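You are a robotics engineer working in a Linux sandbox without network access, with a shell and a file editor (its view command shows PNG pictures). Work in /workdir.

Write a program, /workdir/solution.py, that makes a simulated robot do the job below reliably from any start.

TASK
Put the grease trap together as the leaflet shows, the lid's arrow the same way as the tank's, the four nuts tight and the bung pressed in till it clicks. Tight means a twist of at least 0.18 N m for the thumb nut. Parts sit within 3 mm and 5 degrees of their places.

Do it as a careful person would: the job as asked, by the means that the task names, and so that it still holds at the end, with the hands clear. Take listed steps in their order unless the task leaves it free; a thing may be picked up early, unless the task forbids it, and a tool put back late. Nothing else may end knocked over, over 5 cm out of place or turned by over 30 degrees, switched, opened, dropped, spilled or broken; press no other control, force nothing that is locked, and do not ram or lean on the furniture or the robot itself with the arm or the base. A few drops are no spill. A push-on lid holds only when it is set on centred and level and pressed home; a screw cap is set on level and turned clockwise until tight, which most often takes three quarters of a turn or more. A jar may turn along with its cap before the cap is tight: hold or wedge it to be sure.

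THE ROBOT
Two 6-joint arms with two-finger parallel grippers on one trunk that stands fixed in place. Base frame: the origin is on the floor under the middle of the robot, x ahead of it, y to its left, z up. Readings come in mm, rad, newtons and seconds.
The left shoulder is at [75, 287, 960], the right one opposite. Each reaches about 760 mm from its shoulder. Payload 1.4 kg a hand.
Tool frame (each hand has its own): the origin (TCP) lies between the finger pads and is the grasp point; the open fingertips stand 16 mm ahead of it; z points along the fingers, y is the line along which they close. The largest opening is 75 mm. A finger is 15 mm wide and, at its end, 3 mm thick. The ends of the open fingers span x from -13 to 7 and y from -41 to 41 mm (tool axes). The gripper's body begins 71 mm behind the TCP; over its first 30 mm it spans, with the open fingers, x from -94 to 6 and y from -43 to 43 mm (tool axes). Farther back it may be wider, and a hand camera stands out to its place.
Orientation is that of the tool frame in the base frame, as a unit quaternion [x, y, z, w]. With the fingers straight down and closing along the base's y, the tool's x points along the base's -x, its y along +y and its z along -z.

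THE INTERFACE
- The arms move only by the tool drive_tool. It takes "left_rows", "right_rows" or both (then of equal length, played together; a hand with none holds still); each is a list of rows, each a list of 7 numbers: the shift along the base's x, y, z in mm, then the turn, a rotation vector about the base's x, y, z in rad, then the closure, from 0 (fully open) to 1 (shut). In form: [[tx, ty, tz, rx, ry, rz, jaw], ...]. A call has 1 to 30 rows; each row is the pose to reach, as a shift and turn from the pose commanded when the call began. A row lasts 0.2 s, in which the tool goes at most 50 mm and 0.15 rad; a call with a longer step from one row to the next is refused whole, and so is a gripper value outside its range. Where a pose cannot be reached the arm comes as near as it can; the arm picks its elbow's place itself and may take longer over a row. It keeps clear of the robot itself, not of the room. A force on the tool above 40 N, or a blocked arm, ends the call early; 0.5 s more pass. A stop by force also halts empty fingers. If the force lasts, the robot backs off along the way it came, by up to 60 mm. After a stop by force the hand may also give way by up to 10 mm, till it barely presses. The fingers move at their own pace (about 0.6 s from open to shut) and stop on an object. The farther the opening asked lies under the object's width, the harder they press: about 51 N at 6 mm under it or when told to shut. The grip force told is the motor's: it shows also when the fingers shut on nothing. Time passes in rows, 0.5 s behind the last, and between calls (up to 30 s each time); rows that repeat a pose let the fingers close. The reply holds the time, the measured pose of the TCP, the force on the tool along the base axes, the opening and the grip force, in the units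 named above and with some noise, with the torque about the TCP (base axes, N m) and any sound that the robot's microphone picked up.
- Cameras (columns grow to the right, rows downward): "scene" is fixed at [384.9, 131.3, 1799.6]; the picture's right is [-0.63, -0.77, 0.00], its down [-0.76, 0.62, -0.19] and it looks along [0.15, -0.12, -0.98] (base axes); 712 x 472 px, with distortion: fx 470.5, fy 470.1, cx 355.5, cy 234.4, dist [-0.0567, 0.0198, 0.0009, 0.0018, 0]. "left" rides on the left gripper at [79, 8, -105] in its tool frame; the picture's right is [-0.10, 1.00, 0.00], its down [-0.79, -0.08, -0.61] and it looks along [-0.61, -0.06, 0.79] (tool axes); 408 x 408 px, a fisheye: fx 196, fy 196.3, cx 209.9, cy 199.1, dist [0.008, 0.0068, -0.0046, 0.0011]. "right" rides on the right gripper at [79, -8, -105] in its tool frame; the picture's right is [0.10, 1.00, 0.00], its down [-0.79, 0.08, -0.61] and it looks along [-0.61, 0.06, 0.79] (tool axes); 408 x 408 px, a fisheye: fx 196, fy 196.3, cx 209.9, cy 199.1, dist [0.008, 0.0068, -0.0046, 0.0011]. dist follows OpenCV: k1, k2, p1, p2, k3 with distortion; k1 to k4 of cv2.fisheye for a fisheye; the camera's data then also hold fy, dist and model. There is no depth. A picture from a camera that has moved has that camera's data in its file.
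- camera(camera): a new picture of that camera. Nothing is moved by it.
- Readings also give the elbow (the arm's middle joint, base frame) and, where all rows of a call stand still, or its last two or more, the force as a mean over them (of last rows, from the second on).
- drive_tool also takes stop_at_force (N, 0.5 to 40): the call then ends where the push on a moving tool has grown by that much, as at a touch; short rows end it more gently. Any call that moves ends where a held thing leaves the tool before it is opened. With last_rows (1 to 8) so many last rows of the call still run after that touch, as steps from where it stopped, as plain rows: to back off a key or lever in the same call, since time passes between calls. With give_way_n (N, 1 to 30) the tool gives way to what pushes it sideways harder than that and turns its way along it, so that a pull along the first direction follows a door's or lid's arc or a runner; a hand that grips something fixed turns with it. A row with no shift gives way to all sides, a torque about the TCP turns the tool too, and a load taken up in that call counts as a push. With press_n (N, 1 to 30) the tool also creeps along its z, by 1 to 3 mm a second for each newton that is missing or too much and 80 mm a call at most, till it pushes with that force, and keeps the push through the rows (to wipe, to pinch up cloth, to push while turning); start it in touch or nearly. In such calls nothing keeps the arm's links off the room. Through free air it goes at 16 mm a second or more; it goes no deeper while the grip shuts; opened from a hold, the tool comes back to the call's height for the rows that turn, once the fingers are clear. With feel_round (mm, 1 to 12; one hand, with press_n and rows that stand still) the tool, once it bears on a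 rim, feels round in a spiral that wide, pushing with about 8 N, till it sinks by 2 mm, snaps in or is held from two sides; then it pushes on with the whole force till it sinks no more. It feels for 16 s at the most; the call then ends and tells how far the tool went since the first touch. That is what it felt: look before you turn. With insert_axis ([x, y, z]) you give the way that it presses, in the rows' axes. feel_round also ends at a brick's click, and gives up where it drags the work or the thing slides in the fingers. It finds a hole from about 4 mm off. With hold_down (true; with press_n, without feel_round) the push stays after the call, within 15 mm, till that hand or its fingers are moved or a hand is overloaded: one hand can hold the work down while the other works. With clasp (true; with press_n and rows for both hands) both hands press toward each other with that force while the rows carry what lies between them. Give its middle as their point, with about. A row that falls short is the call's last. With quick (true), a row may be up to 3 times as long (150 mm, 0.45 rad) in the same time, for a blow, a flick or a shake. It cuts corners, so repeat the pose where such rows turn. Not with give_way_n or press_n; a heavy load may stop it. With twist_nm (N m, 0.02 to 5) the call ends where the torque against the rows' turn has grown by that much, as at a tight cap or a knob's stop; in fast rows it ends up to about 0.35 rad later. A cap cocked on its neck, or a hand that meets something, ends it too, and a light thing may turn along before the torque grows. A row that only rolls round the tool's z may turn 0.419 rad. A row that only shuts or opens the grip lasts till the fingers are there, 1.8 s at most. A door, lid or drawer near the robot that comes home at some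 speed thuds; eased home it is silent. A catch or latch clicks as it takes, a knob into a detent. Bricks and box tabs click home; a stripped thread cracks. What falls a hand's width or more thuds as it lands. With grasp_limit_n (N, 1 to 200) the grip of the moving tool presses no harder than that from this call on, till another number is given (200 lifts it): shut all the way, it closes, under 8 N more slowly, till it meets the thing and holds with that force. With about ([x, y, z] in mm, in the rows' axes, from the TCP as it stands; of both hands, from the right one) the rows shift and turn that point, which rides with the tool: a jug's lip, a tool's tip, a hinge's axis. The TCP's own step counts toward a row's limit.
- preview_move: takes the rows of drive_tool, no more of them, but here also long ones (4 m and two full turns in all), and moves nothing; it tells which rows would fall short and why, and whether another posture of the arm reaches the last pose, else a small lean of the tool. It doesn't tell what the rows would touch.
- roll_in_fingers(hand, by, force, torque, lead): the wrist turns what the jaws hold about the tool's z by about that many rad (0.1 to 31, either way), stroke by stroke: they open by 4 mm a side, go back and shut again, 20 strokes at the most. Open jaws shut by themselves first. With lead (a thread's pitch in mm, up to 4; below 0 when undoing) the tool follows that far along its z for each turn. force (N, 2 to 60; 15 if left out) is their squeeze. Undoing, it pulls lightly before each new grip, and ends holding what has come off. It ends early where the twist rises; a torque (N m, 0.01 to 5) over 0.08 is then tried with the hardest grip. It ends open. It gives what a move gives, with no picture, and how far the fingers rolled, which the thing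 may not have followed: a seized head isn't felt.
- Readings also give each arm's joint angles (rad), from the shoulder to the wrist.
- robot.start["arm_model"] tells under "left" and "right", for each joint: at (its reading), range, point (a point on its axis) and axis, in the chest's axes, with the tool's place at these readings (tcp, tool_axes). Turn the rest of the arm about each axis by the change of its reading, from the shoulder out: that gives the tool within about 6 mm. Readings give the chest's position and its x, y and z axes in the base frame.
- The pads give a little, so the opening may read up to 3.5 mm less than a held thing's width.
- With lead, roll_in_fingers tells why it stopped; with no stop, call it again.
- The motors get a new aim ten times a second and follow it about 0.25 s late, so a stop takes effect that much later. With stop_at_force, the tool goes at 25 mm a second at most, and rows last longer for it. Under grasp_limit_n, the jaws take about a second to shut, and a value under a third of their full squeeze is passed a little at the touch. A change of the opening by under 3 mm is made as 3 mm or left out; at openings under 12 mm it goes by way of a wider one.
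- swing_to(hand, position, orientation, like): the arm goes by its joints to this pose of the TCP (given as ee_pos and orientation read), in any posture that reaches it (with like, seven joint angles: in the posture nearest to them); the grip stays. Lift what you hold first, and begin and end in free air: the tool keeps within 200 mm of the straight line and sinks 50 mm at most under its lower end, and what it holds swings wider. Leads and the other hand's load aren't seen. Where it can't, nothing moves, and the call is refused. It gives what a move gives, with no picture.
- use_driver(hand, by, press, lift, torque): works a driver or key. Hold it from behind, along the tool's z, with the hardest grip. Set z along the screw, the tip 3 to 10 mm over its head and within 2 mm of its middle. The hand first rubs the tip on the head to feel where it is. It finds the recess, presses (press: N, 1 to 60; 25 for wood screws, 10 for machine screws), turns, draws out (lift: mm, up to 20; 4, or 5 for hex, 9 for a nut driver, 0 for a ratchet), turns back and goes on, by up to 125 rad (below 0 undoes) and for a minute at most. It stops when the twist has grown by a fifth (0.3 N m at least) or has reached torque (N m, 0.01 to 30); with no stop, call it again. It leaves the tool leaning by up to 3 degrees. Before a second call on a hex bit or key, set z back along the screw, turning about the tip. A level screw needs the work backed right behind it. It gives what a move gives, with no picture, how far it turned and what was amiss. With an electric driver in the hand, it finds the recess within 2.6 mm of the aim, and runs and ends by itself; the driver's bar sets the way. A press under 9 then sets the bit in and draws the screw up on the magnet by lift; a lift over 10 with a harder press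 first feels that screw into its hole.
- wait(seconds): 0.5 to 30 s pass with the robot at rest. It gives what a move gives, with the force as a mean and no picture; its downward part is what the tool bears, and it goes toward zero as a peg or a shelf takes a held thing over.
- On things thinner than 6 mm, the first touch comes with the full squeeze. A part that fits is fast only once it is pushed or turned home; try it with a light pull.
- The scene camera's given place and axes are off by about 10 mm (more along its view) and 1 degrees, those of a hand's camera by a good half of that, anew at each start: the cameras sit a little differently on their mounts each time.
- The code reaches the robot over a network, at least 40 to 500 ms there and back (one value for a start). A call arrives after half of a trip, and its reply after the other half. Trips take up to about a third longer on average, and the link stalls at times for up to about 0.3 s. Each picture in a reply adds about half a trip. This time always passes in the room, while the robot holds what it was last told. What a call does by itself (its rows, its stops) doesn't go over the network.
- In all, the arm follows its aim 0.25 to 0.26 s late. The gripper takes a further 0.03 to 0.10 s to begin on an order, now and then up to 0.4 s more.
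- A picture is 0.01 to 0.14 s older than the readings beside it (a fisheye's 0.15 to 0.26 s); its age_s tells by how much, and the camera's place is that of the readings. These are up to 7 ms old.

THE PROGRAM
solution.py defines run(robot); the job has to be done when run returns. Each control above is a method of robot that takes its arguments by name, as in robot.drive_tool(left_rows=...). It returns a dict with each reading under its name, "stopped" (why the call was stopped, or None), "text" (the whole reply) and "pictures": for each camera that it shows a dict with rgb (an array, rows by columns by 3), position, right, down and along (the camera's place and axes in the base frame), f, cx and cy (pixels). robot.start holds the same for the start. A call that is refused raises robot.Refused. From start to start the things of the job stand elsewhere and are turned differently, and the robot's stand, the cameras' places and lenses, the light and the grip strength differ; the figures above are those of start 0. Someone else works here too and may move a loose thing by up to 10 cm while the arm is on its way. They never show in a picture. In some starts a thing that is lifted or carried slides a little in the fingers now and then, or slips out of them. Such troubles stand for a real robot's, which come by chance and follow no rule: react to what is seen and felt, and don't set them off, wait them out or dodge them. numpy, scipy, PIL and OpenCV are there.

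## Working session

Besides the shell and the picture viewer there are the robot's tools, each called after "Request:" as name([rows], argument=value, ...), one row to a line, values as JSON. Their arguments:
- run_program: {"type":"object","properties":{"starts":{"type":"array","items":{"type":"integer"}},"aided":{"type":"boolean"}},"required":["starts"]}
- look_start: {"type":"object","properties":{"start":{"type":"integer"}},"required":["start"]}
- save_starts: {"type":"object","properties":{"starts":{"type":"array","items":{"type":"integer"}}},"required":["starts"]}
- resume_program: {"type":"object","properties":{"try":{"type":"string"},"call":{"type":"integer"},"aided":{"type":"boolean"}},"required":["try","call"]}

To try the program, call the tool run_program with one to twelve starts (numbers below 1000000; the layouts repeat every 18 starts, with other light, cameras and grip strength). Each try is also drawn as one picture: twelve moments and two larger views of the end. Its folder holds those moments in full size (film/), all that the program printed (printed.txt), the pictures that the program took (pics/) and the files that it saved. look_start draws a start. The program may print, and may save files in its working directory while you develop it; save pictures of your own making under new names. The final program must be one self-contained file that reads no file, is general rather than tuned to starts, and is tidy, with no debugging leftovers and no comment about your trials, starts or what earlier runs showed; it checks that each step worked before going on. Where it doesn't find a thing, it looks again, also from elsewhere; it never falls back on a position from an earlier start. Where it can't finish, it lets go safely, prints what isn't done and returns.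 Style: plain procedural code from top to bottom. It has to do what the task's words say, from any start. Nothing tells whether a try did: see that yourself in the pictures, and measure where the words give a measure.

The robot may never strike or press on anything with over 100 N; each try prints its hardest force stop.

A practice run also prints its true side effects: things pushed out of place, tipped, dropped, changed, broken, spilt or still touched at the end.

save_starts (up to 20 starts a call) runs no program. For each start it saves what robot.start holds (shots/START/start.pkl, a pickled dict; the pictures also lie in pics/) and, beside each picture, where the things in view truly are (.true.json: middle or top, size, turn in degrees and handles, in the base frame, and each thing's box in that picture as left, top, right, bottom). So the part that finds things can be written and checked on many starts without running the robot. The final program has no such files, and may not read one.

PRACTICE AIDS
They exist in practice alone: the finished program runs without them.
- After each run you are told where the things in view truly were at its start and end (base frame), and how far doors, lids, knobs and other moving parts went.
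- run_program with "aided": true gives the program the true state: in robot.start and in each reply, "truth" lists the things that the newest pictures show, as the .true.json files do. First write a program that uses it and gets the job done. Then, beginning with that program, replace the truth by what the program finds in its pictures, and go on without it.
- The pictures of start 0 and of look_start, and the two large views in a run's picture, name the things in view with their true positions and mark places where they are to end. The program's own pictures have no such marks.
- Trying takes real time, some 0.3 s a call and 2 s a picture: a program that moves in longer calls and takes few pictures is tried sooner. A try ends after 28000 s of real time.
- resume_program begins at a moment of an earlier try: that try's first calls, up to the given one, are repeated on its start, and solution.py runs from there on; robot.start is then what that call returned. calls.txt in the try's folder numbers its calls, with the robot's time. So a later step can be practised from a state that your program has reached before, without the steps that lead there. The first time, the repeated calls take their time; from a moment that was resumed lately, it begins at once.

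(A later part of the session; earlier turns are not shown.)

```bash
cd /workdir && sed -n 900,1400p solution.py
```

```text
        count = int(size / pace) + 1
        steps += [(arm_chain(hand, last + (q - last) * k / count)[0], jaw) for k in range(1, count + 1)]
        last = q
    while steps:
        start, rows = S.aim[hand], []
        while steps and len(rows) < 30 and np.linalg.norm(between(start, steps[0][0])[3:]) < 2.8:
            aim, jaw = steps.pop(0)
            shift, turn = aim[:3, 3] - start[:3, 3], turn_vector(aim[:3, :3] @ start[:3, :3].T)
            rows.append([float(v) for v in (*shift, *turn, jaw)])
        try:
            reply = S.robot.drive_tool(**{hand + "_rows": rows}, **options)
        except S.robot.Refused as refusal:
            raise Trouble(f"a move was refused: {refusal}")
        S.aim[hand], S.jaw[hand] = aim, jaw
        take_reply(reply)
        if reply["stopped"] or "out of reach" in reply["text"]:
            S.aim[hand], S.adrift[hand] = arm_chain(hand, S.q[hand])[0], True
        if reply["stopped"]:
            raise Trouble(f"the {hand} arm was stopped: {reply['stopped']}")


def anchor(hand):
    """Rows count from the pose last commanded, which a stop leaves in doubt; this commands it outright."""
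    position, turn = S.aim[hand][:3, 3], Rotation.from_matrix(S.aim[hand][:3, :3])
    try:
        take_reply(S.robot.swing_to(hand=hand, position=position.tolist(), orientation=turn.as_quat().tolist(),
                                    like=S.reply[hand + "_joint angles"]))
    except S.robot.Refused:
        return
    S.adrift[hand] = False


def lead(hand, q):
    """How far the command must lie beyond the joints q to bear the load."""
    return -load_torque(hand, q) / STIFFNESS


def line(start, end, step):
    """Poses from start (left out) to end, with steps of at most `step` mm at the fingers or the wrist."""
    shift, turn = end[:3, 3] - start[:3, 3], turn_vector(end[:3, :3] @ start[:3, :3].T)
    count = int(max(np.linalg.norm(shift), 300 * np.linalg.norm(turn)) / step) + 1
    return [pose(start[:3, 3] + shift * f, nudge(np.r_[0, 0, 0, turn * f])[:3, :3] @ start[:3, :3])
            for f in np.arange(1, count + 1) / count]


def commands_along(hand, poses, start=None):
    """Joint commands that lead each joint by its friction in the way that it is going."""
    q = S.q[hand] if start is None else start
    drag = np.clip(trailing(hand) / FRICTION, -1, 1) * (start is None)
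    commands = []
    for tool in poses:
        q, before = wanted_joints(hand, tool), q
        drag = np.clip(drag + (q - before) / .003, -1, 1)
        commands.append(q + lead(hand, q) + (.9 * FRICTION - S.x[SLOTS[hand, "backlash"]]) * drag)
    return commands


def move(hand, tool, step=20, opening=None):
    """Goes straight to a pose, easing in at the end."""
    if opening is not None:
        S.jaw[hand] = closure(opening)
    poses = line(where(hand), tool, step)
    if len(poses) > 1:
        poses[-1:] = line(poses[-2], tool, step * .55)
    drive(hand, commands_along(hand, poses))


def miss(hand, tool, point=(0, 0, 0)):
    """How far a point of the tool is from where the pose would have it: level, in height, in angle."""
    now = where(hand)
    gap = apply(tool, point) - apply(now, point)
    return np.hypot(gap[0], gap[1]), abs(gap[2]), np.linalg.norm(between(now, tool)[3:])


def correction(J, gap):
    """The error to be expected, and the joints' turns, if a gap is closed with the joints whose columns J holds."""
    thrift = np.diag(1 / np.array([.02, .012, .012, .03, .03, .03]) ** 2)
    need = np.linalg.solve(J.T @ J + thrift, J.T @ gap)
    return np.sum((J @ need - gap) ** 2) + np.sum((J * JERK) ** 2) + need @ thrift @ need, need


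def settle(hand, tool, level=1., height=2., angle=.02, point=(0, 0, 0), tries=4):
    """Corrects the joints, against their friction, till a point of the tool is near enough to its aim."""
    for _ in range(tries):
        if (np.array(miss(hand, tool, point)) <= (level, height, angle)).all():
            return True
        q, now = S.q[hand], where(hand)
        trust = 1 / np.array([level, level, height, angle, angle, angle])
        gap = np.r_[apply(tool, point) - apply(now, point), turn_vector(tool[:3, :3] @ now[:3, :3].T)] * trust
        J = arm_jacobian(hand, q, apply(now, point)) * trust[:, None]
        need = min((correction(J * used, gap) for used in JOINT_SETS), key=lambda option: option[0])[1]
        way = np.sign(need)
        lag, slack = trailing(hand), S.x[SLOTS[hand, "backlash"]] * (np.tanh(S.lag[hand] / .003) - way)
        drag = np.where(abs(need) > .001, way * np.clip(way * lag, .8 * FRICTION, 2.5 * FRICTION) + slack, .8 * lag)
        drive(hand, [q + need + lead(hand, q) + drag])
    return bool((np.array(miss(hand, tool, point)) <= (level, height, angle)).all())


def arc(hand, start, end, step):
    """Poses from start to end that swing round the arm's base."""
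    centre = shoulder(hand) * (1, 1, 0)
    a, b = (heading(M[:3, 3] - centre) for M in (start, end))
    flat = [pose(R=rot_z(-angle)) @ pose(-centre) @ M for angle, M in ((a, start), (b, end))]
    rolls = [SIDE[hand] * arm_joints(hand, M)[0][5] for M in (start, end)]
    flat = [M @ pose(R=rot_z(roll)) for M, roll in zip(flat, rolls)]
    span = max(np.linalg.norm(end[:3, 3] - start[:3, 3]), 300 * np.linalg.norm(between(start, end)[3:]),
               300 * abs(rolls[1] - rolls[0]))
    count, turn = int(span / step) + 1, between(*flat)[3:]
    return [pose(centre, rot_z(a + f * (b - a)))
            @ pose(flat[0][:3, 3] * (1 - f) + flat[1][:3, 3] * f, flat[0][:3, :3])
            @ nudge(np.r_[0, 0, 0, turn * f]) @ pose(R=rot_z(-rolls[0] * (1 - f) - rolls[1] * f))
            for f in np.arange(1, count + 1) / count]


def way_through(poses, step):
    return [M for a, b in zip(poses, poses[1:]) if np.linalg.norm(between(a, b)) > 1 for M in line(a, b, step)]


def out_from_under(hand, tool, points):
    """The pose shifted outward as far as it takes for the hand's points to rise past the robot's trunk."""
    away = unit((tool[:3, 3] - shoulder(hand)) * (1, 1, 0))
    column = np.vstack([apply(raised(tool, height), points) for height in range(0, 121, 40)])
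    shift = next((s for s in range(0, 100, 5) if distance(column + s * away, {"trunk": np.eye(4)}) > 8), 0)
    return pose(shift * away) @ tool


def travel(hand, tool, opening=None, step=30):
    """Goes to a pose by the lowest way, up, across and down, that leaves room around hand and load."""
    start, scene, points = where(hand), obstacles(), hand_points(hand)
    if opening is not None:
        points = np.vstack([points, fingers_at(opening)])
    first, last = (out_from_under(hand, M, points) for M in (start, tool))
    for rise in range(0, 261, 20):
        top = min(start[2, 3], tool[2, 3]) + rise
        a, b = (raised(M, max(top - M[2, 3], 0)) for M in (first, last))
        across = [leaned_into_reach(hand, M) for M in arc(hand, a, b, step)]
        room = [distance(apply(M, points), scene) for M in across]
        ends = [distance(apply(M, points), scene) - 3 for M in (first, last)]
        gone = [np.array([size_of(between(end, M), 150) for M in across]) for end in (a, b)]
        if (room >= np.minimum(28, np.minimum(ends[0] + .4 * gone[0], ends[1] + .4 * gone[1]))).all():
            break
    else:
        raise Trouble(f"no free way for the {hand} hand")
    up, down = way_through([start, first, a], step * .7), way_through([b, last, tool], step * .7)
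    poses = [leaned_into_reach(hand, M) for M in up] + across + [leaned_into_reach(hand, M) for M in down]
    if len(poses) > 1:
        poses[-1:] = line(poses[-2], poses[-1], step * .4)
    jaws = [S.jaw[hand] if opening is None or k < len(up) else closure(opening) for k in range(len(poses))]
    drive(hand, commands_along(hand, poses), jaws)
    if S.adrift.get(hand):
        anchor(hand)


def set_jaws(hand, opening, force=None):
    """Opens or shuts the fingers where the hand stands."""
    options = {} if force is None else {"grasp_limit_n": force}
    drive(hand, [arm_joints(hand, S.aim[hand])[0]] * 2, [closure(opening)] * 2, **options)


# ---------------------------------------------------------------- finding the kit

def begin(robot):
    S.robot, S.x, S.cov = robot, np.zeros(6 * len(SLOTS)), np.zeros((6 * len(SLOTS),) * 2)
    S.q, S.lag, S.opening, S.aim, S.read, S.mount, S.parent, S.adrift = ({} for _ in range(8))
    S.finger_looks, S.working, S.oriented = {hand: 0 for hand in HANDS}, None, []
    S.first_axes, S.blocked, S.jaws, S.closed = {}, [], dict(JAWS), False
    take_reply(robot.start)
    S.jaw = {hand: closure(S.opening[hand]) for hand in HANDS}
    pictures = {camera: {**picture, "camera": camera} for camera, picture in robot.start["pictures"].items()}
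    S.base = {"scene": camera_pose(pictures["scene"])}
    reset_slot("scene", (8, 8, 15, .015, .015, .015))
    put("trunk", None, np.eye(4), np.zeros(6))
    for hand in HANDS:
        for what, sigma in ARM_SIGMA.items():
            reset_slot((hand, what), sigma)
        S.x[SLOTS[hand, "backlash"]] = np.array([-2.3, -.9, -.4, -.4, -.5, -.5]) / 1000
        S.x[SLOTS[hand, "give"]] = -.05
        S.base[hand] = S.mount[hand] = inverse(S.aim[hand]) @ camera_pose(pictures[hand])
        for doubt in (1, 1.5, 2):
            reset_slot((hand, "mount"), doubt * ARM_SIGMA["mount"])
            if see_fingers(pictures[hand]):
                break
    return pictures["scene"]


def colour_maps(picture):
    """How red, orange, yellow and blue each pixel is, from 0 to 1, whatever the light."""
    r, g, b = np.moveaxis(np.log(cv2.GaussianBlur(picture["rgb"], (0, 0), .7).astype(np.float32) + 12), 2, 0)
    warm, cool = r - g - np.median(r - g), g - b - np.median(g - b)
    maps = {RED: (warm - 1.3 * abs(cool) - .15) / .25, ORANGE: np.minimum(warm - .15, cool - .25) / .15,
            YELLOW: (cool - 1.5 * abs(warm - .1) - .3) / .25, BLUE: np.minimum(-warm - .1, -cool - .15) / .15}
    return {colour: np.clip(m, 0, 1) for colour, m in maps.items()}


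def board_guesses(picture, height):
    """Poses of the board that put the coloured parts on the picture's coloured patches, best first."""
    maps, to_camera, cell = colour_maps(picture), inverse(camera_at("scene")), 5
    x, y = np.meshgrid(np.arange(-100, 1200, cell), np.arange(-1000, 1000, cell), indexing="ij")
    spots = [(RED, nut, (0, 0, 16)) for nut in NUTS] + [
        (ORANGE, "bung", (0, 0, 16)), (YELLOW, "lid", (-40, -45, 6)), (YELLOW, "lid", (40, -45, 6)),
        (YELLOW, "weir", (0, 0, 60)), (BLUE, "baffle", (0, -35, 75)), (BLUE, "baffle", (0, 35, 75))]
    layers = []
    for colour, name, point in spots:
        spot = apply(BOARD_PLACE[name], point)
        uv = project(picture, apply(to_camera, np.stack([x, y, np.full(x.shape, height + spot[2])], -1)))
        layer = cv2.remap(cv2.dilate(maps[colour], np.ones((3, 3))), uv.astype(np.float32), None, cv2.INTER_LINEAR)
        layers.append((spot, cv2.GaussianBlur(layer, (0, 0), 1.2)))
    guesses = []
    for yaw in np.arange(0, 360, 2) * DEG:
        total = 0
        for spot, layer in layers:
            shift = rot_z(yaw) @ spot / cell
            total = total + cv2.warpAffine(layer, np.array([[1, 0, -shift[1]], [0, 1, -shift[0]]]), layer.shape[::-1])
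        k = np.argmax(total)
        guesses.append((total.flat[k], pose((x.flat[k], y.flat[k], height), rot_z(yaw))))
    best = []
    for score, M in sorted(guesses, key=lambda guess: -guess[0]):
        if all(np.linalg.norm(between(M, other) * (1, 1, 1, 0, 0, 300)) > 60 for other in best):
            best.append(M)
    return best[:3]


def find_board(picture):
    """Finds the board with its parts in a picture of the scene camera."""
    kit, sigma, fits = kit_shape(BOARD_PLACE), (12, 12, 20, .1 * DEG, .1 * DEG, 2.5 * DEG), []
    for guess in board_guesses(picture, 750):
        put("board", None, guess, sigma)
        fit = try_fit(picture, "board", kit)[0]
        fits += [(fit["score"], guess)] if fit else []
    if not fits:
        return False
    put("board", None, max(fits, key=lambda fit: fit[0])[1], sigma)
    if not see(picture, "board", kit, least=.5):
        return False
    for name, place in BOARD_PLACE.items():
        put(name, "board", where("board") @ place)
    S.table = where("board")[2, 3] - TABLE_BELOW_BOARD
    return True



# ---------------------------------------------------------------- finding a thing that is not where it was

ROUND = ["pipe", "bung", *NUTS]


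def ground(point):
    """The height of the board, or else of the table, under a point."""
    x, y, _ = apply(inverse(where("board")), point)
    on_board = abs(x) < 360 and abs(y) < 140
    return apply(where("board"), (x, y, 0 if on_board else -TABLE_BELOW_BOARD))[2]


def on_ground(point, turn):
    """The pose of a thing that stands upright on the board or the table under a point."""
    board = where("board")[:3, :3]
    return pose((*point[:2], ground(point)), board @ rot_z(turn - heading(board[:, 0])))


def edge_layer(picture, x, y, z):
    """The picture's colour gradients as they would lie on a level plane."""
    X = apply(inverse(camera_at(picture["camera"])), np.stack([x, y, np.full(x.shape, z)], -1))
    uv = project(picture, X)
    flat = cv2.remap(picture["rgb"], uv.astype(np.float32), None, cv2.INTER_LINEAR).astype(np.float32)
    inside = in_picture(picture, X, uv)[..., None]
    return [cv2.Sobel(flat, -1, *order) / 8 * inside for order in ((0, 1), (1, 0))]


def edge_response(layer, angle, colour):
    """Where the layer has an edge that faces the given way, from 0 to 1."""
    c, s = np.cos(angle), np.sin(angle)
    across, along = c * layer[0] + s * layer[1], c * layer[1] - s * layer[0]
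    e = np.maximum(-across @ colour, 0) if any(colour) else np.linalg.norm(across, axis=2)
    e = np.maximum(e - np.linalg.norm(along, axis=2), 0).astype(np.float32)
    return cv2.dilate(e * e / (e * e + 5 ** 2), np.ones((3, 3)))


def scan(picture, name, radius):
    """Upright poses round the last known place that put the thing's upper edges on edges of the picture."""
    edges = SHAPES[name]["edges"]
    edges = edges[edges[:, 8] > .9]
    edges = edges[::len(edges) // 90 + 1]
    centre, size, cell = where(name)[:3, 3], np.hypot(edges[:, 0], edges[:, 1]).max(), 2
    inner, border = int(radius / cell), int(size / cell) + 2
    x, y = centre[:2, None, None] + cell * np.mgrid[-inner - border:inner + border, -inner - border:inner + border]
    turns = heading(where(name)[:3, 0]) + (np.zeros(1) if name in ROUND else np.arange(-90 * DEG, 90 * DEG, 5 / size))
    guesses = []
    for height in {round(ground(centre + (*shift, 0))) for shift in [(0, 0), *circle(radius, sides=8)]}:
        layers, responses = {z: edge_layer(picture, x, y, height + z) for z in set(edges[:, 2].round())}, {}
        best, best_turn = np.zeros((2, 2 * inner, 2 * inner))
        for turn in turns:
            total = 0
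            for e in placed(pose(R=rot_z(turn)), shape([edges]))["edges"]:
                key = round(e[2]), round(heading(e[9:12]) / (15 * DEG)) % 24, tuple(e[16:19])
                if key not in responses:
                    responses[key] = edge_response(layers[key[0]], key[1] * 15 * DEG, key[2])
                i, j = border + np.rint(e[:2] / cell).astype(int)
                total = total + responses[key][i:i + 2 * inner, j:j + 2 * inner]
            best_turn[total > best], best = turn, np.maximum(best, total)
        best = cv2.GaussianBlur(best, (0, 0), .7)
        for i, j in np.argwhere((best == cv2.dilate(best, np.ones((7, 7)))) & (best > .3 * len(edges))):
            spot = (x[i + border, j + border], y[i + border, j + border], height)
            guesses.append((best[i, j], pose(spot, rot_z(best_turn[i, j]))))
    scene, points = obstacles(name, *riders(name)), edges[:, :3] * (1, 1, .7)
    guesses = [M for _, M in sorted(guesses, key=lambda guess: -guess[0])[:40] if abs(ground(M[:3, 3]) - M[2, 3]) < 4]
    return [M for M in guesses if distance(apply(M, points), scene) > 3][:6]


def riders(name):
    return [other for other, parent in S.parent.items() if parent == name]


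def best_guess(picture, name, parent, guesses, sigma, least, lowest):
    """Notes a thing at the guessed pose that fits best, if any has the least match and the lowest score."""
    known, trials = (S.parent[name], S.base[name], S.x.copy(), S.cov.copy()), []
    for guess in guesses:
        put(name, parent, guess, sigma)
        fit = try_fit(picture, name)[0]
        if fit and fit["match"] > least and fit["score"] > lowest and fit["count"] > 11:
            trials.append((fit["score"], guess))
        S.parent[name], S.base[name], S.x, S.cov = known[0], known[1], known[2].copy(), known[3].copy()
    if trials:
        put(name, parent, max(trials, key=lambda trial: trial[0])[1], sigma)
        see(picture, name)
    return bool(trials)


def search(picture, name, radius, rival=None):
    """Searches a picture for a thing round its last known place, and notes it where it fits better than the rival."""
    least, lowest = (max(GOOD_MATCH, rival["match"] + .1), rival["score"]) if rival else (GOOD_MATCH, 0)
    guesses = [] if name in SLOT_X else scan(picture, name, radius)
    return best_guess(picture, name, "board", guesses, SET_DOWN, least, lowest)


def find(picture, name):
    """Like see, but a thing that fits poorly where it was is searched for round there."""
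    fit = try_fit(picture, name)[0]
    if fit and fit["match"] < GOOD_MATCH and S.parent[name] == "board" and search(picture, name, 130, fit):
        return True
    return see(picture, name)


def seek(hand, name):
    """Looks for a thing from above, from several places, and last with the scene camera."""
    centre = where(name)[:3, 3] * (1, 1, 0) + (S.table + 270) * UP
    bearing = heading(centre - shoulder(hand))
    for shift, turn in [((-40, 0), 0), ((-60, 90), -.5), ((-60, -90), .5), ((-160, 0), 0), (None, 0)]:
        if shift is None:
            park(hand)
            picture = snapshot("scene")
        else:
            spot = centre + rot_z(bearing) @ (*shift, 0)
            outward = (spot - shoulder(hand)) * (1, 1, 0)
            spot += unit(outward) * (np.clip(np.linalg.norm(outward), 250, 560) - np.linalg.norm(outward))
            travel(hand, leaned_into_reach(hand, pose(spot, tool_axes(bearing + turn, 30 * DEG))))
            picture = snapshot(hand)
        see_kit(picture)
        if name != "tank":
            find(picture, "tank")
        if see(picture, name, least=GOOD_MATCH - .1 * (name in SLOT_X)) or search(picture, name, 160 if shift else 300):
            return
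    raise Trouble(f"the {name} is not to be seen")


# ---------------------------------------------------------------- taking and leaving

ALL_ROUND, BOTH_WAYS = np.arange(0, 360, 15) * DEG, (0, np.pi)
PAD = np.array([2., 0, 10])  # the middle of the pads' ends, in the tool's frame
HARDEST = 200
# For each thing: the opening to take it, the openings that hold it, the opening to leave it, its height above the pads.
JAWS = {"strainer": (72, (48, 60), 63, 26), "pipe": (44, (23, 30), 35, 26), "lid": (34, (12, 18), 34, 30),
        "bung": (36, (13, 19), 30, 25), **{name: (26, (1.2, 4.6), 14, 36) for name in SLOT_X},
        **{nut: (42, (23.5, 30), 42, 25) for nut in NUTS}}
JAWS_ON_HANDLE = (30, (8, 15), 24, 26)  # the strainer, taken by its handle


def grip_at(point, tilt, bearing=0.):
    """The tool's pose that has the pads' ends at a point, fingers tilted toward the bearing."""
    return pose(point, tool_axes(bearing, tilt)) @ pose(-PAD)


def grip_above(height, tilt, bearing=0.):
    """The grip on an upright round thing that keeps the fingertips just above a height."""
    return grip_at((0, 0, height + 4.8 * np.cos(tilt) + 5.4 * np.sin(abs(tilt))), tilt, bearing)


def backed(tool, height):
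    """The tool drawn up and back, in the upright plane between its fingers."""
    ahead = unit(np.cross(tool[:3, 1], UP))
    return pose(height * (UP - ahead * np.clip(ahead @ tool[:3, 2], -.5, .5))) @ tool


def hand_room(tool, opening, scene):
    """How near the hand comes to the things of a scene; the parts that its camera cannot watch need more room."""
    fingers = fingers_at(opening)
    unseen = distance(apply(tool, np.vstack([BODY_POINTS, fingers[fingers[:, 0] < -45]])), scene)
    return min(distance(apply(tool, fingers), scene), unseen - 3, unseen / 2.5)


def room_from_above(tool, opening, scene):
    return min(hand_room(M, opening, scene) for M in (tool, backed(tool, 15), backed(tool, 36), raised(tool, 30)))


def ease(hand, tool, opening, scene, rise):
    """How well the hand gets to a pose from above; negative if it hardly does."""
    reach = min(reach_margin(hand, tool), reach_margin(hand, raised(tool, rise)) + 3)
    if reach < -10:
        return reach - 100
    room, q = room_from_above(tool, opening, scene), true_joints(hand, tool)[0]
    return (.35 * min(reach, 22) + 3 * min(reach - 6, 0) + 4 * min(room - 4, 0) + .15 * min(room, 20)
            - 2 * abs(q[4] - np.pi / 2) - abs(q[5])
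            - 15 * sum(size_of(between(tool, M)) < 14 for M in S.blocked))


def opening_for(name):
    return S.jaws[name][2 if S.parent[name] == "tank" and name != "lid" else 0]


def stop_short(name, tool, scene):
    """How far above its place a thing must be left to slide on, for the hand to keep clear of the tank."""
    heights = range(0, 40, 2) if name in ("strainer", *SLOT_X) else [0]
    return next((h for h in heights if hand_room(raised(tool, h), S.jaws[name][2], scene) > 2), heights[-1])


def leaving_ease(hand, name, tool, scene, rise):
    short = stop_short(name, tool, scene) if reach_margin(hand, tool) > -10 else 0
    return ease(hand, raised(tool, short), S.jaws[name][2], scene, rise - short) - .5 * short


def stand(name):
    """The pose of a thing if it stood quite upright."""
    return pose(where(name)[:3, 3], rot_z(heading(where(name)[:3, 0])))


def alike_turns(name):
    """The turns about its upright axis after which a thing is as before."""
    return [pose(R=rot_z(turn)) for turn in ((0,) if name == "lid" else ALL_ROUND if name in ROUND else BOTH_WAYS)]


def choose_grip(name, styles, goal, rise):
    """Picks the hand and the style of grip that suit both where the thing is and where it is to go.

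    Gives the score, the hand, and the tool's pose on the thing for taking and for leaving.
    A plate may be taken with the little lean that its rack allows."""
    scene, start, end = obstacles(name), stand(name), where("tank") @ goal
    leans = (0, -2.5, 2.5) if name in SLOT_X and S.parent[name] == "board" else (0,)
    options = []
    for hand in HANDS:
        for style, cost in styles:
            grips = [turn @ style for turn in alike_turns(name)]
            leave, k = max((leaving_ease(hand, name, end @ grip, scene, rise), k) for k, grip in enumerate(grips))
            for lean, grip in product(leans, grips):
                grip = pose(R=rot_y(lean * DEG)) @ grip
                score = ease(hand, start @ grip, opening_for(name), scene, 20) + leave - cost - 1.5 * abs(lean)
                options.append((score, hand, grip, grips[k]))
    plan = max(options, key=lambda option: option[0])
    return plan


def park(hand):
    bearing = .5 * SIDE[hand]
    travel(hand, pose(shoulder(hand) + rot_z(bearing) @ (250, 0, 60), tool_axes(bearing, 0)))


def look_round(hand, tool):
    """Goes to a viewpoint and gets the hand's bearings from all that stands in view."""
    travel(hand, leaned_into_reach(hand, tool), FULL_OPENING)
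    picture = snapshot(hand)
    see_kit(picture)
    for name in obstacles("trunk"):
        see(picture, name, least=.62)
    see_fingers(picture)
    find(picture, "tank")
    return picture


def use(hand):
    """Takes the other hand out of the way and lets this one get its bearings."""
    if S.working != hand and (S.working or np.linalg.norm((where(OTHER[hand]) - where("tank"))[:2, 3]) < 520):
        park(OTHER[hand])
    S.working = hand
    if hand not in S.oriented:
        for k, spot in enumerate([(-40 * SIDE[hand], -130, 290), (40, -60, 240)]):
            spot = apply(where("tank"), spot)
            look_round(hand, pose(spot, tool_axes(heading(spot - shoulder(hand)) - .5 * k * SIDE[hand], 25 * DEG)))
        S.oriented.append(hand)


def in_fingers(hand, name):
    return S.jaw[hand] > .99 and S.jaws[name][1][0] < S.opening[hand] < S.jaws[name][1][1]


def holds_well(hand, name):
    """Whether the carried thing still lies in the fingers so that it can be brought to its place."""
    goal, rise = S.errand
    grip = inverse(local_pose(name))
    shift = size_of(between(S.grip, grip))
    firm = apply(grip, PAD)[2] < PLATE_HEIGHT[name] - 3 if name in SLOT_X else shift < 13
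    planned, now = (leaving_ease(hand, name, where("tank") @ goal @ M, obstacles(name), rise) for M in (S.grip, grip))
    return shift < 4 or firm and now > planned - 12
```

```bash
cd /workdir && sed -n 1400,1800p solution.py
```

```text
def see_load(picture):
    """Checks that the carried thing lies in the fingers as before, and notes it if it has slid down or swung."""
    hand = picture["camera"]
    name, before, change = held_by(hand), S.cov.copy(), None
    still, pads = try_fit(picture, name)[0], inverse(local_pose(name)) @ pose(PAD)
    slide = (0, 0, min(7, SHAPES[name]["edges"][:, 2].max() / 5), 0, 0, 0)
    swing = (2, .1, 2, .1 * DEG, (2.5 + np.hypot(*pads[:2, 3]) / 15) * DEG, .1 * DEG)
    top = still["score"] if still else 0
    for sigma, frame, doubt in ((slide, np.eye(4), 3), (swing, pads, 10)):
        loosen(name, sigma, frame)
        fit, seen, H = try_fit(picture, name)
        if fit and fit["match"] > .6 and fit["score"] - doubt > top:
            step = between(seen, fit["pose"])
            if step[2] < -1.5 or sigma is swing and size_of(step) > 2:
                top, change = fit["score"] - doubt, (S.cov.copy(), fit, seen, H)
    S.cov = change[0] if change else before
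    if change:
        absorb(hand, name, *change[1:])
        if not holds_well(hand, name):
            raise Trouble(f"the {name} has shifted in the fingers")


def show_plate(hand, name):
    """A hand's camera sees its plate only edge on, so the other hand's camera looks how it lies in the fingers."""
    other, spot = OTHER[hand], apply(where("tank"), (0, -40, 165))
    facing = rot_z(heading(spot - shoulder(hand)) - .3 * SIDE[hand] - np.pi / 2)
    move(hand, leaned_into_reach(hand, raised(where(hand), .7 * (spot - where(name)[:3, 3])[2])))
    travel(hand, leaned_into_reach(hand, pose(spot, facing) @ inverse(local_pose(name))))
    confirm(hand, "tank")
    way = (spot - shoulder(other)) * (1, 1, 0)
    viewpoint = spot - unit(way) * max(170, np.linalg.norm(way) - 540) + 100 * UP
    try:
        for tilt in (25, 50):
            picture = look_round(other, pose(viewpoint, tool_axes(heading(way), tilt * DEG)))
        watch(hand)
        before, sigma = local_pose(name), (.3, 8, 8, 6 * DEG, .5 * DEG, .5 * DEG)
        swings = [pose(PAD, rot_y(angle * DEG)) @ pose(-PAD) for angle in range(-48, 49, 16)]
        for shifts in ((0,), range(-75, 76, 25)):
            guesses = [where(hand) @ swing @ before @ pose((0, y, 0)) for swing in swings for y in shifts]
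            found = best_guess(picture, name, hand, guesses, sigma, GOOD_MATCH, 0)
            if found and size_of(between(before, local_pose(name))) < 5:
                break
    finally:
        park(other)


def watch(hand, *names, load=True):
    """Looks at the tank, which a touch may have shifted, at the named things, and at what the hand carries."""
    loosen("tank", (.4, .4, 0, 0, 0, .1 * DEG))
    found = look(hand, "tank", *names)
    name = held_by(hand)
    if name and not in_fingers(hand, name):
        raise Trouble(f"the {name} has left the fingers")
    if name and load and name not in SLOT_X:
        see_load(S.picture)
    return found


def check_arrow(picture):
    """The lid's outline fits both ways round; its label tells which way the arrow points."""
    turned = pose(R=rot_z(np.pi))
    fits = [try_fit(picture, "lid", label)[0] for label in (LID_LABEL, placed(turned, LID_LABEL))]
    if all(fits) and fits[1]["match"] > fits[0]["match"] + .5:
        put("lid", S.parent["lid"], where("lid") @ turned)
        raise Trouble("the lid lies the other way round")


def confirm(hand, name):
    """Makes sure that a thing is where it is thought to be, before the hand closes in on it."""
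    for camera in (hand, "scene"):
        picture = snapshot(camera)
        see_kit(picture)
        if name != "tank":
            see(picture, "tank", least=GOOD_MATCH)
        before = where(name)
        found = find(picture, name)
        if found is False:
            seek(hand, name)
            raise Trouble(f"the {name} was not where it was thought to be")
        if np.linalg.norm(between(before, where(name)) * (1, 1, 1, 0, 0, 60 * (name not in ROUND))) > 20:
            raise Trouble(f"the {name} has moved")
        if name == "lid":
            check_arrow(picture)
        if found:
            return


def close_in(hand, name, grip, opening, hover):
    """Brings the open fingers round a thing, to a tool pose given in its frame."""
    use(hand)
    loosen(name, (1, 1, 0, 0, 2 * DEG * (name in SLOT_X), .5 * DEG))
    travel(hand, leaned_into_reach(hand, raised(backed(stand(name) @ grip, hover), 30)), opening)
    confirm(hand, name)
    move(hand, backed(stand(name) @ grip, hover), 10)
    confirm(hand, name)
    settle(hand, backed(stand(name) @ grip, hover), 1.5, 4)
    move(hand, stand(name) @ grip, 8)
    get_round(hand, name, grip)


def get_round(hand, name, grip):
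    """Corrects by sight the pose of the open fingers round a thing."""
    for _ in range(3):
        look(hand, "board", *sorted({"tank", name}, key=lambda other: other == name))
        if (np.array(miss(hand, stand(name) @ grip, PAD)) < (1.2, 1.8, .018)).all():
            break
        settle(hand, stand(name) @ grip, 1, 1.5, .015, PAD)
    if max(miss(hand, stand(name) @ grip, PAD)) > 6:
        S.blocked.append(stand(name) @ grip)
        raise Trouble("the fingers do not get to their grip")


def lift_out(hand, name):
    """Lifts the thing just gripped straight up, pulling a little harder while it sticks."""
    start, foot = where(hand), where(name)[2, 3]
    for pull in (0, 1.5, 3, 5):
        drive(hand, pressing(hand, line(where(hand), raised(start, 26), 5), pull * UP, where(name)[:3, 3]))
        if where(name)[2, 3] > foot + 20:
            return True
    return False


def grasp(hand, name, grip, leave):
    """Shuts the fingers on a thing, notes how it lies between them and lifts it a little."""
    lies, support, place = inverse(where(hand)) @ stand(name) @ grip, S.parent[name], where(name)
    set_jaws(hand, 0, HARDEST)
    if not in_fingers(hand, name):
        raise Trouble(f"the {name} is not in the fingers")
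    lies = pose(lies[:3, 3] * (1, 0, 1), rot_y(turn_vector(lies[:3, :3])[1]))
    put(name, hand, where(hand) @ lies @ inverse(leave), np.zeros(6))
    loosen(name, (.7, .3, .7, .5 * DEG, .7 * DEG, .5 * DEG), leave @ pose(PAD))
    S.grip = leave
    if not lift_out(hand, name) or not in_fingers(hand, name):
        put(name, support, place)
        raise Trouble(f"the {name} does not come up")


def grip_anew(hand, name):
    """Stands a plate that has shifted on the board, lets it settle between slack fingers and grips it afresh."""
    def worth(spot):
        sight = np.linspace(apply(spot @ S.grip, S.base[hand][:3, 3]), apply(spot, (0, -40, 20)), 20)
        return ease(hand, spot @ S.grip, 12, scene, 30) + min(distance(sight, scene), 4)

    scene, crept = obstacles(name), apply(inverse(local_pose(name)), PAD) - apply(S.grip, PAD)
    spot = max((where("board") @ pose(xyz) @ turn for xyz in PLATE_SPOTS for turn in alike_turns(name)), key=worth)
    swing = turn_vector((S.grip @ local_pose(name))[:3, :3])[0]
    corner = np.array([0, -np.copysign(HALF_PLATE, swing), 0])
    place = inverse(where("tank")) @ spot @ pose(corner, rot_x(swing)) @ pose(-corner)
    carry(hand, name, raised(place, 35))
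    line_up(hand, name, raised(place, 14), 2, .03)
    guide(hand, name, [raised(place, -2)])
    watch(hand)
    middle = apply(where(name), corner) - spot[:3, :3] @ corner
    put(name, "board", on_ground(middle, heading(spot[:3, 0])), (1, 6, .3, .2 * DEG, 4 * DEG, 2 * DEG))
    tool = where(name) @ pose((0, crept[1], 0)) @ S.grip
    try:
        for _ in range(8):
            step = raised(tool, max(where(hand)[2, 3] - tool[2, 3] - 10, 0))
            poses = line(where(hand), step, 4) + [step] * 3
            drive(hand, pressing(hand, poses, -2 * UP, apply(step, PAD)), grasp_limit_n=2)
            if where(hand)[2, 3] < tool[2, 3] + 5:
                break
        drive(hand, [wanted_joints(hand, where(hand))] * 4, [1, 1, closure(12), closure(12)])
        get_round(hand, "tank", inverse(where("tank")) @ where(name) @ S.grip)
    finally:
        grasp(hand, name, S.grip, S.grip)


def set_back(hand, name):
    """Sets the carried thing down on the board."""
    scene = obstacles(name)
    places = [inverse(where("tank")) @ where("board") @ SPARE_PLACE[name] @ turn for turn in alike_turns(name)]
    place = max(places, key=lambda place: ease(hand, tool_for(name, place), S.jaws[name][0], scene, 25))
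    travel(hand, leaned_into_reach(hand, tool_for(name, raised(place, 28))))
    look(hand, "board", "tank")
    for height in (8, -3):
        move(hand, leaned_into_reach(hand, tool_for(name, raised(place, height))), 5)
    put(name, "board", on_ground(where(name)[:3, 3], heading(where(name)[:3, 0])), SET_DOWN)
    let_go(hand, S.jaws[name][0], 40)


def rake_out(name):
    """Sweeps a small thing out from under the tank's flange with the shut fingers, leaned away from the wall."""
    spot = apply(inverse(where("tank")), where(name)[:3, 3])
    inward = pose(R=where("tank")[:3, :3] @ rot_z(heading(np.clip(spot[:2], -WALL, WALL) - spot[:2])))
    scene, options = obstacles(name), []
    for hand, side, turn, tilt, lean, depth in product(HANDS, (1, -1), (60, 75, 90, 105), (-5, 10, 25, 40),
                                                       (25, 30, 35, 40), (10, 13, 17, 22)):
        axes = rot_z(side * turn * DEG) @ rot_x(-side * lean * DEG) @ tool_axes(0, tilt * DEG)
        flank = rot_z((turn - 90) * DEG)[:, 0]
        behind = np.array([depth, 3 + 22 * flank[1], 15])
        points = [(depth - 35, -28, 50), (depth, -28, 15), behind, behind - (depth + 30) * flank]
        path = [inward @ pose(np.multiply(p, (1, side, 1)), axes) @ pose(-PAD) for p in points]
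        poses = [pose(where(name)[:3, 3]) @ M for M in path]
        reach = min(reach_margin(hand, M) for M in poses)
        room = min(hand_room(M, 0, scene) for M in poses) if reach > -4 else -np.inf
        if room > -4:
            options.append((min(reach, 20) / 4 + 6 * min(room - 3.5, 0) + depth - .2 * lean, hand, path))
    if not options:
        raise Trouble(f"no hand gets behind the {name}")
    _, hand, path = max(options, key=lambda option: option[0])
    use(hand)
    travel(hand, pose(where(name)[:3, 3]) @ path[0], 0)
    confirm(hand, name)
    move(hand, pose(where(name)[:3, 3]) @ path[1], 7)
    for _ in range(2):
        look(hand, "board", "tank", name)
        settle(hand, pose(where(name)[:3, 3]) @ path[1], 1, 1.5, .02, PAD)
    poses = [pose(where(name)[:3, 3]) @ M for M in path]
    drive(hand, commands_along(hand, way_through(poses[1:], 5)))
    put(name, "board", on_ground(apply(where(hand), PAD) + 21 * unit((poses[3] - poses[2])[:3, 3]), 0), SET_DOWN)
    move(hand, leaned_into_reach(hand, raised(where(hand), 35)), 7)
    find(snapshot(hand), name)


def take(name, styles, goal, rise):
    """Picks a thing up and tells with which hand.  One that is held already gets a new grip if it needs one."""
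    hand, S.errand = S.parent[name], (goal, rise)
    if hand in HANDS:
        if name in SLOT_X or S.setbacks % 2 and holds_well(hand, name):
            return hand
        set_back(hand, name)
    score, hand, grip, leave = choose_grip(name, styles, goal, rise)
    if hand not in S.oriented:
        use(hand)
        score, hand, grip, leave = choose_grip(name, styles, goal, rise)
    near_tank = (abs(apply(inverse(where("tank")), where(name)[:3, 3])[:2]) < WALL + 68).all()
    if name in ("bung", *NUTS) and S.parent[name] == "board" and near_tank:
        if room_from_above(stand(name) @ grip, opening_for(name), obstacles("trunk", "board", "bung", *NUTS)) < 2:
            rake_out(name)
            raise Trouble(f"the {name} stood too near the tank")
    if score < -100:
        raise Trouble(f"no hand reaches both the {name} and its place")
    close_in(hand, name, grip, opening_for(name), S.jaws[name][3])
    support = S.parent[name]
    grasp(hand, name, grip, leave)
    if support == "board" and name not in SLOT_X:
        move(hand, leaned_into_reach(hand, backed(where(hand), 12)), 7)
        look(hand, "board", name)
        see_load(S.picture)
    return hand


def tool_for(name, place):
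    """The tool's pose that has the carried thing at a place in the tank's frame."""
    return where("tank") @ place @ inverse(local_pose(name))


def off(name, place):
    """How far a thing is from a place in the tank's frame: level, in height, and in tilt."""
    gap = between(where("tank") @ place, where(name))
    return np.hypot(gap[0], gap[1]), gap[2], np.hypot(gap[3], gap[4])


def carry(hand, name, place):
    """Carries the thing to a place in the tank's frame and makes sure that the tank is still there."""
    travel(hand, leaned_into_reach(hand, tool_for(name, place)))
    confirm(hand, "tank")


def line_up(hand, name, place, level, angle, load=True):
    """Lowers the carried thing to a place and corrects it by sight."""
    watch(hand, load=load)
    guide(hand, name, [place], 7)
    for _ in range(4):
        watch(hand, load=load)
        aim, point = tool_for(name, place), local_pose(name)[:3, 3]
        if (np.array(miss(hand, aim, point)) <= (1.2 * level, 3.5, 1.2 * angle)).all():
            break
        settle(hand, aim, level, 3, angle, point)


def guide(hand, name, places, step=5, spot=(0, 0, 0), push=(0, 0, 0)):
    """Leads the carried thing through places, with a push (N) at a spot of it; places and push in the tank's frame."""
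    poses = way_through([where(hand)] + [tool_for(name, place) for place in places], step) or [where(hand)]
    spots = [apply(tool @ local_pose(name), spot) for tool in poses]
    drive(hand, pressing(hand, poses, where("tank")[:3, :3] @ push, spots))


def pressing(hand, poses, forces, spots):
    """Joint commands that follow the poses and push at a spot with a force (N); both may vary from pose to pose."""
    forces, spots = (np.broadcast_to(v, (len(poses), 3)) for v in (forces, spots))
    return [q + arm_jacobian(hand, q, spot)[:3].T @ force / 1000 / STIFFNESS
            for q, force, spot in zip(commands_along(hand, poses), forces, spots)]


def jiggle(hand, name, place, spot, force, size, turn=0., rows=28, push=(0, 0, 0)):
    """Presses a spot of the carried thing down and rubs it to and fro about its place, to find a hole or a slot."""
    tool, at = tool_for(name, place), apply(where("tank") @ place, spot)
    t = np.arange(1, rows + 1)
    fade = np.minimum(1, (rows - t) / 3)
    angle = heading(where("tank")[:3, 0]) + (RANDOM.uniform(0, 7) + .27 * t) * (name not in SLOT_X)
    shifts = np.c_[np.cos(angle), np.sin(angle), 0 * t] * (size * fade * np.sin(t * np.pi / 4))[:, None]
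    yaws = turn * fade * np.sin(.6 * t)
    poses = [pose(at + shift, rot_z(yaw)) @ pose(-at) @ tool for shift, yaw in zip(shifts, yaws)]
    ways = unit(np.diff(shifts, axis=0, prepend=0))
    drive(hand, pressing(hand, poses, force * (.3 * ways - UP) + where("tank")[:3, :3] @ push, at + shifts))


def let_go(hand, opening, rise):
    """Eases off whatever push there is, opens the fingers and draws the hand up."""
    tool = where(hand)
    drive(hand, [wanted_joints(hand, tool)] * 3, [S.jaw[hand], closure(opening), closure(opening)])
    move(hand, leaned_into_reach(hand, raised(tool, rise)), 7)


def leave_thing(hand, name, rise=35):
    """Lets go of the thing in or on the tank."""
    put(name, "tank", where(name), (.8, .8, 1.2, .7 * DEG, .7 * DEG, .7 * DEG))
    let_go(hand, S.jaws[name][2], rise)


def seated(hand, name, goal, level=2.5, height=4.5):
    """Looks whether a thing that was let go sits in its place."""
    found = watch(hand, name)[name]
    return found is not False and (np.array(off(name, goal)) < (level, height, 4 * DEG)).all()


def check_seat(hand, name, goal, **tolerance):
    if not seated(hand, name, goal, **tolerance):
        raise Trouble(f"the {name} does not sit in its place")


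def check_inside(hand, name, goal, sigma, **tolerance):
    """Looks into the tank from one side of a thing and, if that leaves doubt, from the other."""
    for shift in (-30, 100):
        put(name, "tank", where("tank") @ goal, sigma)
        spot = apply(where("tank"), (goal[0, 3] + shift * SIDE[hand], -30, 200))
        travel(hand, leaned_into_reach(hand, pose(spot, tool_axes(heading(spot - shoulder(hand)), 20 * DEG))))
        if seated(hand, name, goal, **tolerance):
            return
    raise Trouble(f"the {name} does not sit in its place")


def recover():
    """After a step went wrong, trusts the bearings less and brings the working hand into a safe state."""
    hand = S.working
    if hand is None:
        return
    S.cov[SLOTS[hand, "offset"], SLOTS[hand, "offset"]] += .003 ** 2 * np.eye(6)
    loosen("tank", (1.5, 1.5, 0, 0, 0, .4 * DEG))
    name = held_by(hand)
    if name and not in_fingers(hand, name):
        last = where(name)
        put(name, "board", on_ground(last[:3, 3], heading(last[:3, 0])))
        let_go(hand, max(S.jaws[name][2], 20), 50)
        seek(hand, name)
    elif name:
        move(hand, leaned_into_reach(hand, raised(where(hand), 20)), 7)
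    else:
        let_go(hand, S.opening[hand] + 12 * (S.jaw[hand] > .99), 50)


# ---------------------------------------------------------------- bringing the far studs within reach

def turn_left_to(axes):
    """The angle by which the tank has yet to turn to have the given axes."""
    return turn_vector(axes @ where("tank")[:3, :3].T)[2]


def swing_tank(k, turn):
    """Pinches near stud k and slides that end of the tank round the other end, by an angle."""
    point, pivot = np.array([*STUDS[k], STUD_TOP - 4.5]), np.array([-.65 * STUDS[k][0], 0, 0])
    end = where("tank") @ pose(pivot, rot_z(turn)) @ pose(-pivot)
    way = np.sign(turn) * unit(np.cross(UP, point - 2 * pivot))
    options = []
    for hand in HANDS:
        bearing = heading(point - apply(inverse(where("tank")), shoulder(hand)))
        for tilt in range(15, 41, 5):
            grip = pose((*STUDS[k], 0)) @ grip_above(STUD_TOP - 9.5, tilt * DEG, bearing)
            score = min(ease(hand, M @ grip, 30, {}, 30) for M in (where("tank"), end))
            options.append((score - .1 * tilt, hand, grip))
    _, hand, grip = max(options, key=lambda option: option[0])
    close_in(hand, "tank", grip, 30, 22)
    set_jaws(hand, 0, HARDEST)
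    if not 2 < S.opening[hand] < 9:
        raise Trouble("the stud is not in the fingers")
    grip, force = inverse(where("tank")) @ where(hand), 6.5
    for _ in range(30):
        if np.sign(turn) * turn_left_to(end[:3, :3]) < 1.6 * DEG or force > 17 or S.opening[hand] < 2:
            break
        at, push = apply(where("tank"), point), where("tank")[:3, :3] @ way
        tool, before = pose(8 * push) @ where("tank") @ grip, apply(where(hand), PAD)
        drive(hand, pressing(hand, [tool] * 2, force * push, at))
        shift, arm = (apply(where(hand), PAD) - before) * (1, 1, 0), np.cross(UP, at - where("tank")[:3, 3])
        slide = np.linalg.solve(np.eye(3) + np.outer(arm, arm) / 100 ** 2, shift)
        guess = on_ground(where("tank")[:3, 3] + slide, heading(where("tank")[:3, 0]) + arm @ slide / 100 ** 2)
        spread = 1 + .3 * np.linalg.norm(shift)
        put("tank", "board", guess, (spread, spread, .5, .005, .005, spread / 120))
        look(hand, "tank", "board")
        moved = (apply(where("tank"), point) - at) @ push
        force += 1.2 if moved < 2.5 else -1 if moved > 12 else 0
    loosen("tank", (1, 1, 0, 0, 0, .5 * DEG))
    let_go(hand, 30, 30)
    watch(hand, "board")


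def draw_near(k):
    """If no hand can work at far stud k, draws that end of the tank toward the robot."""
```

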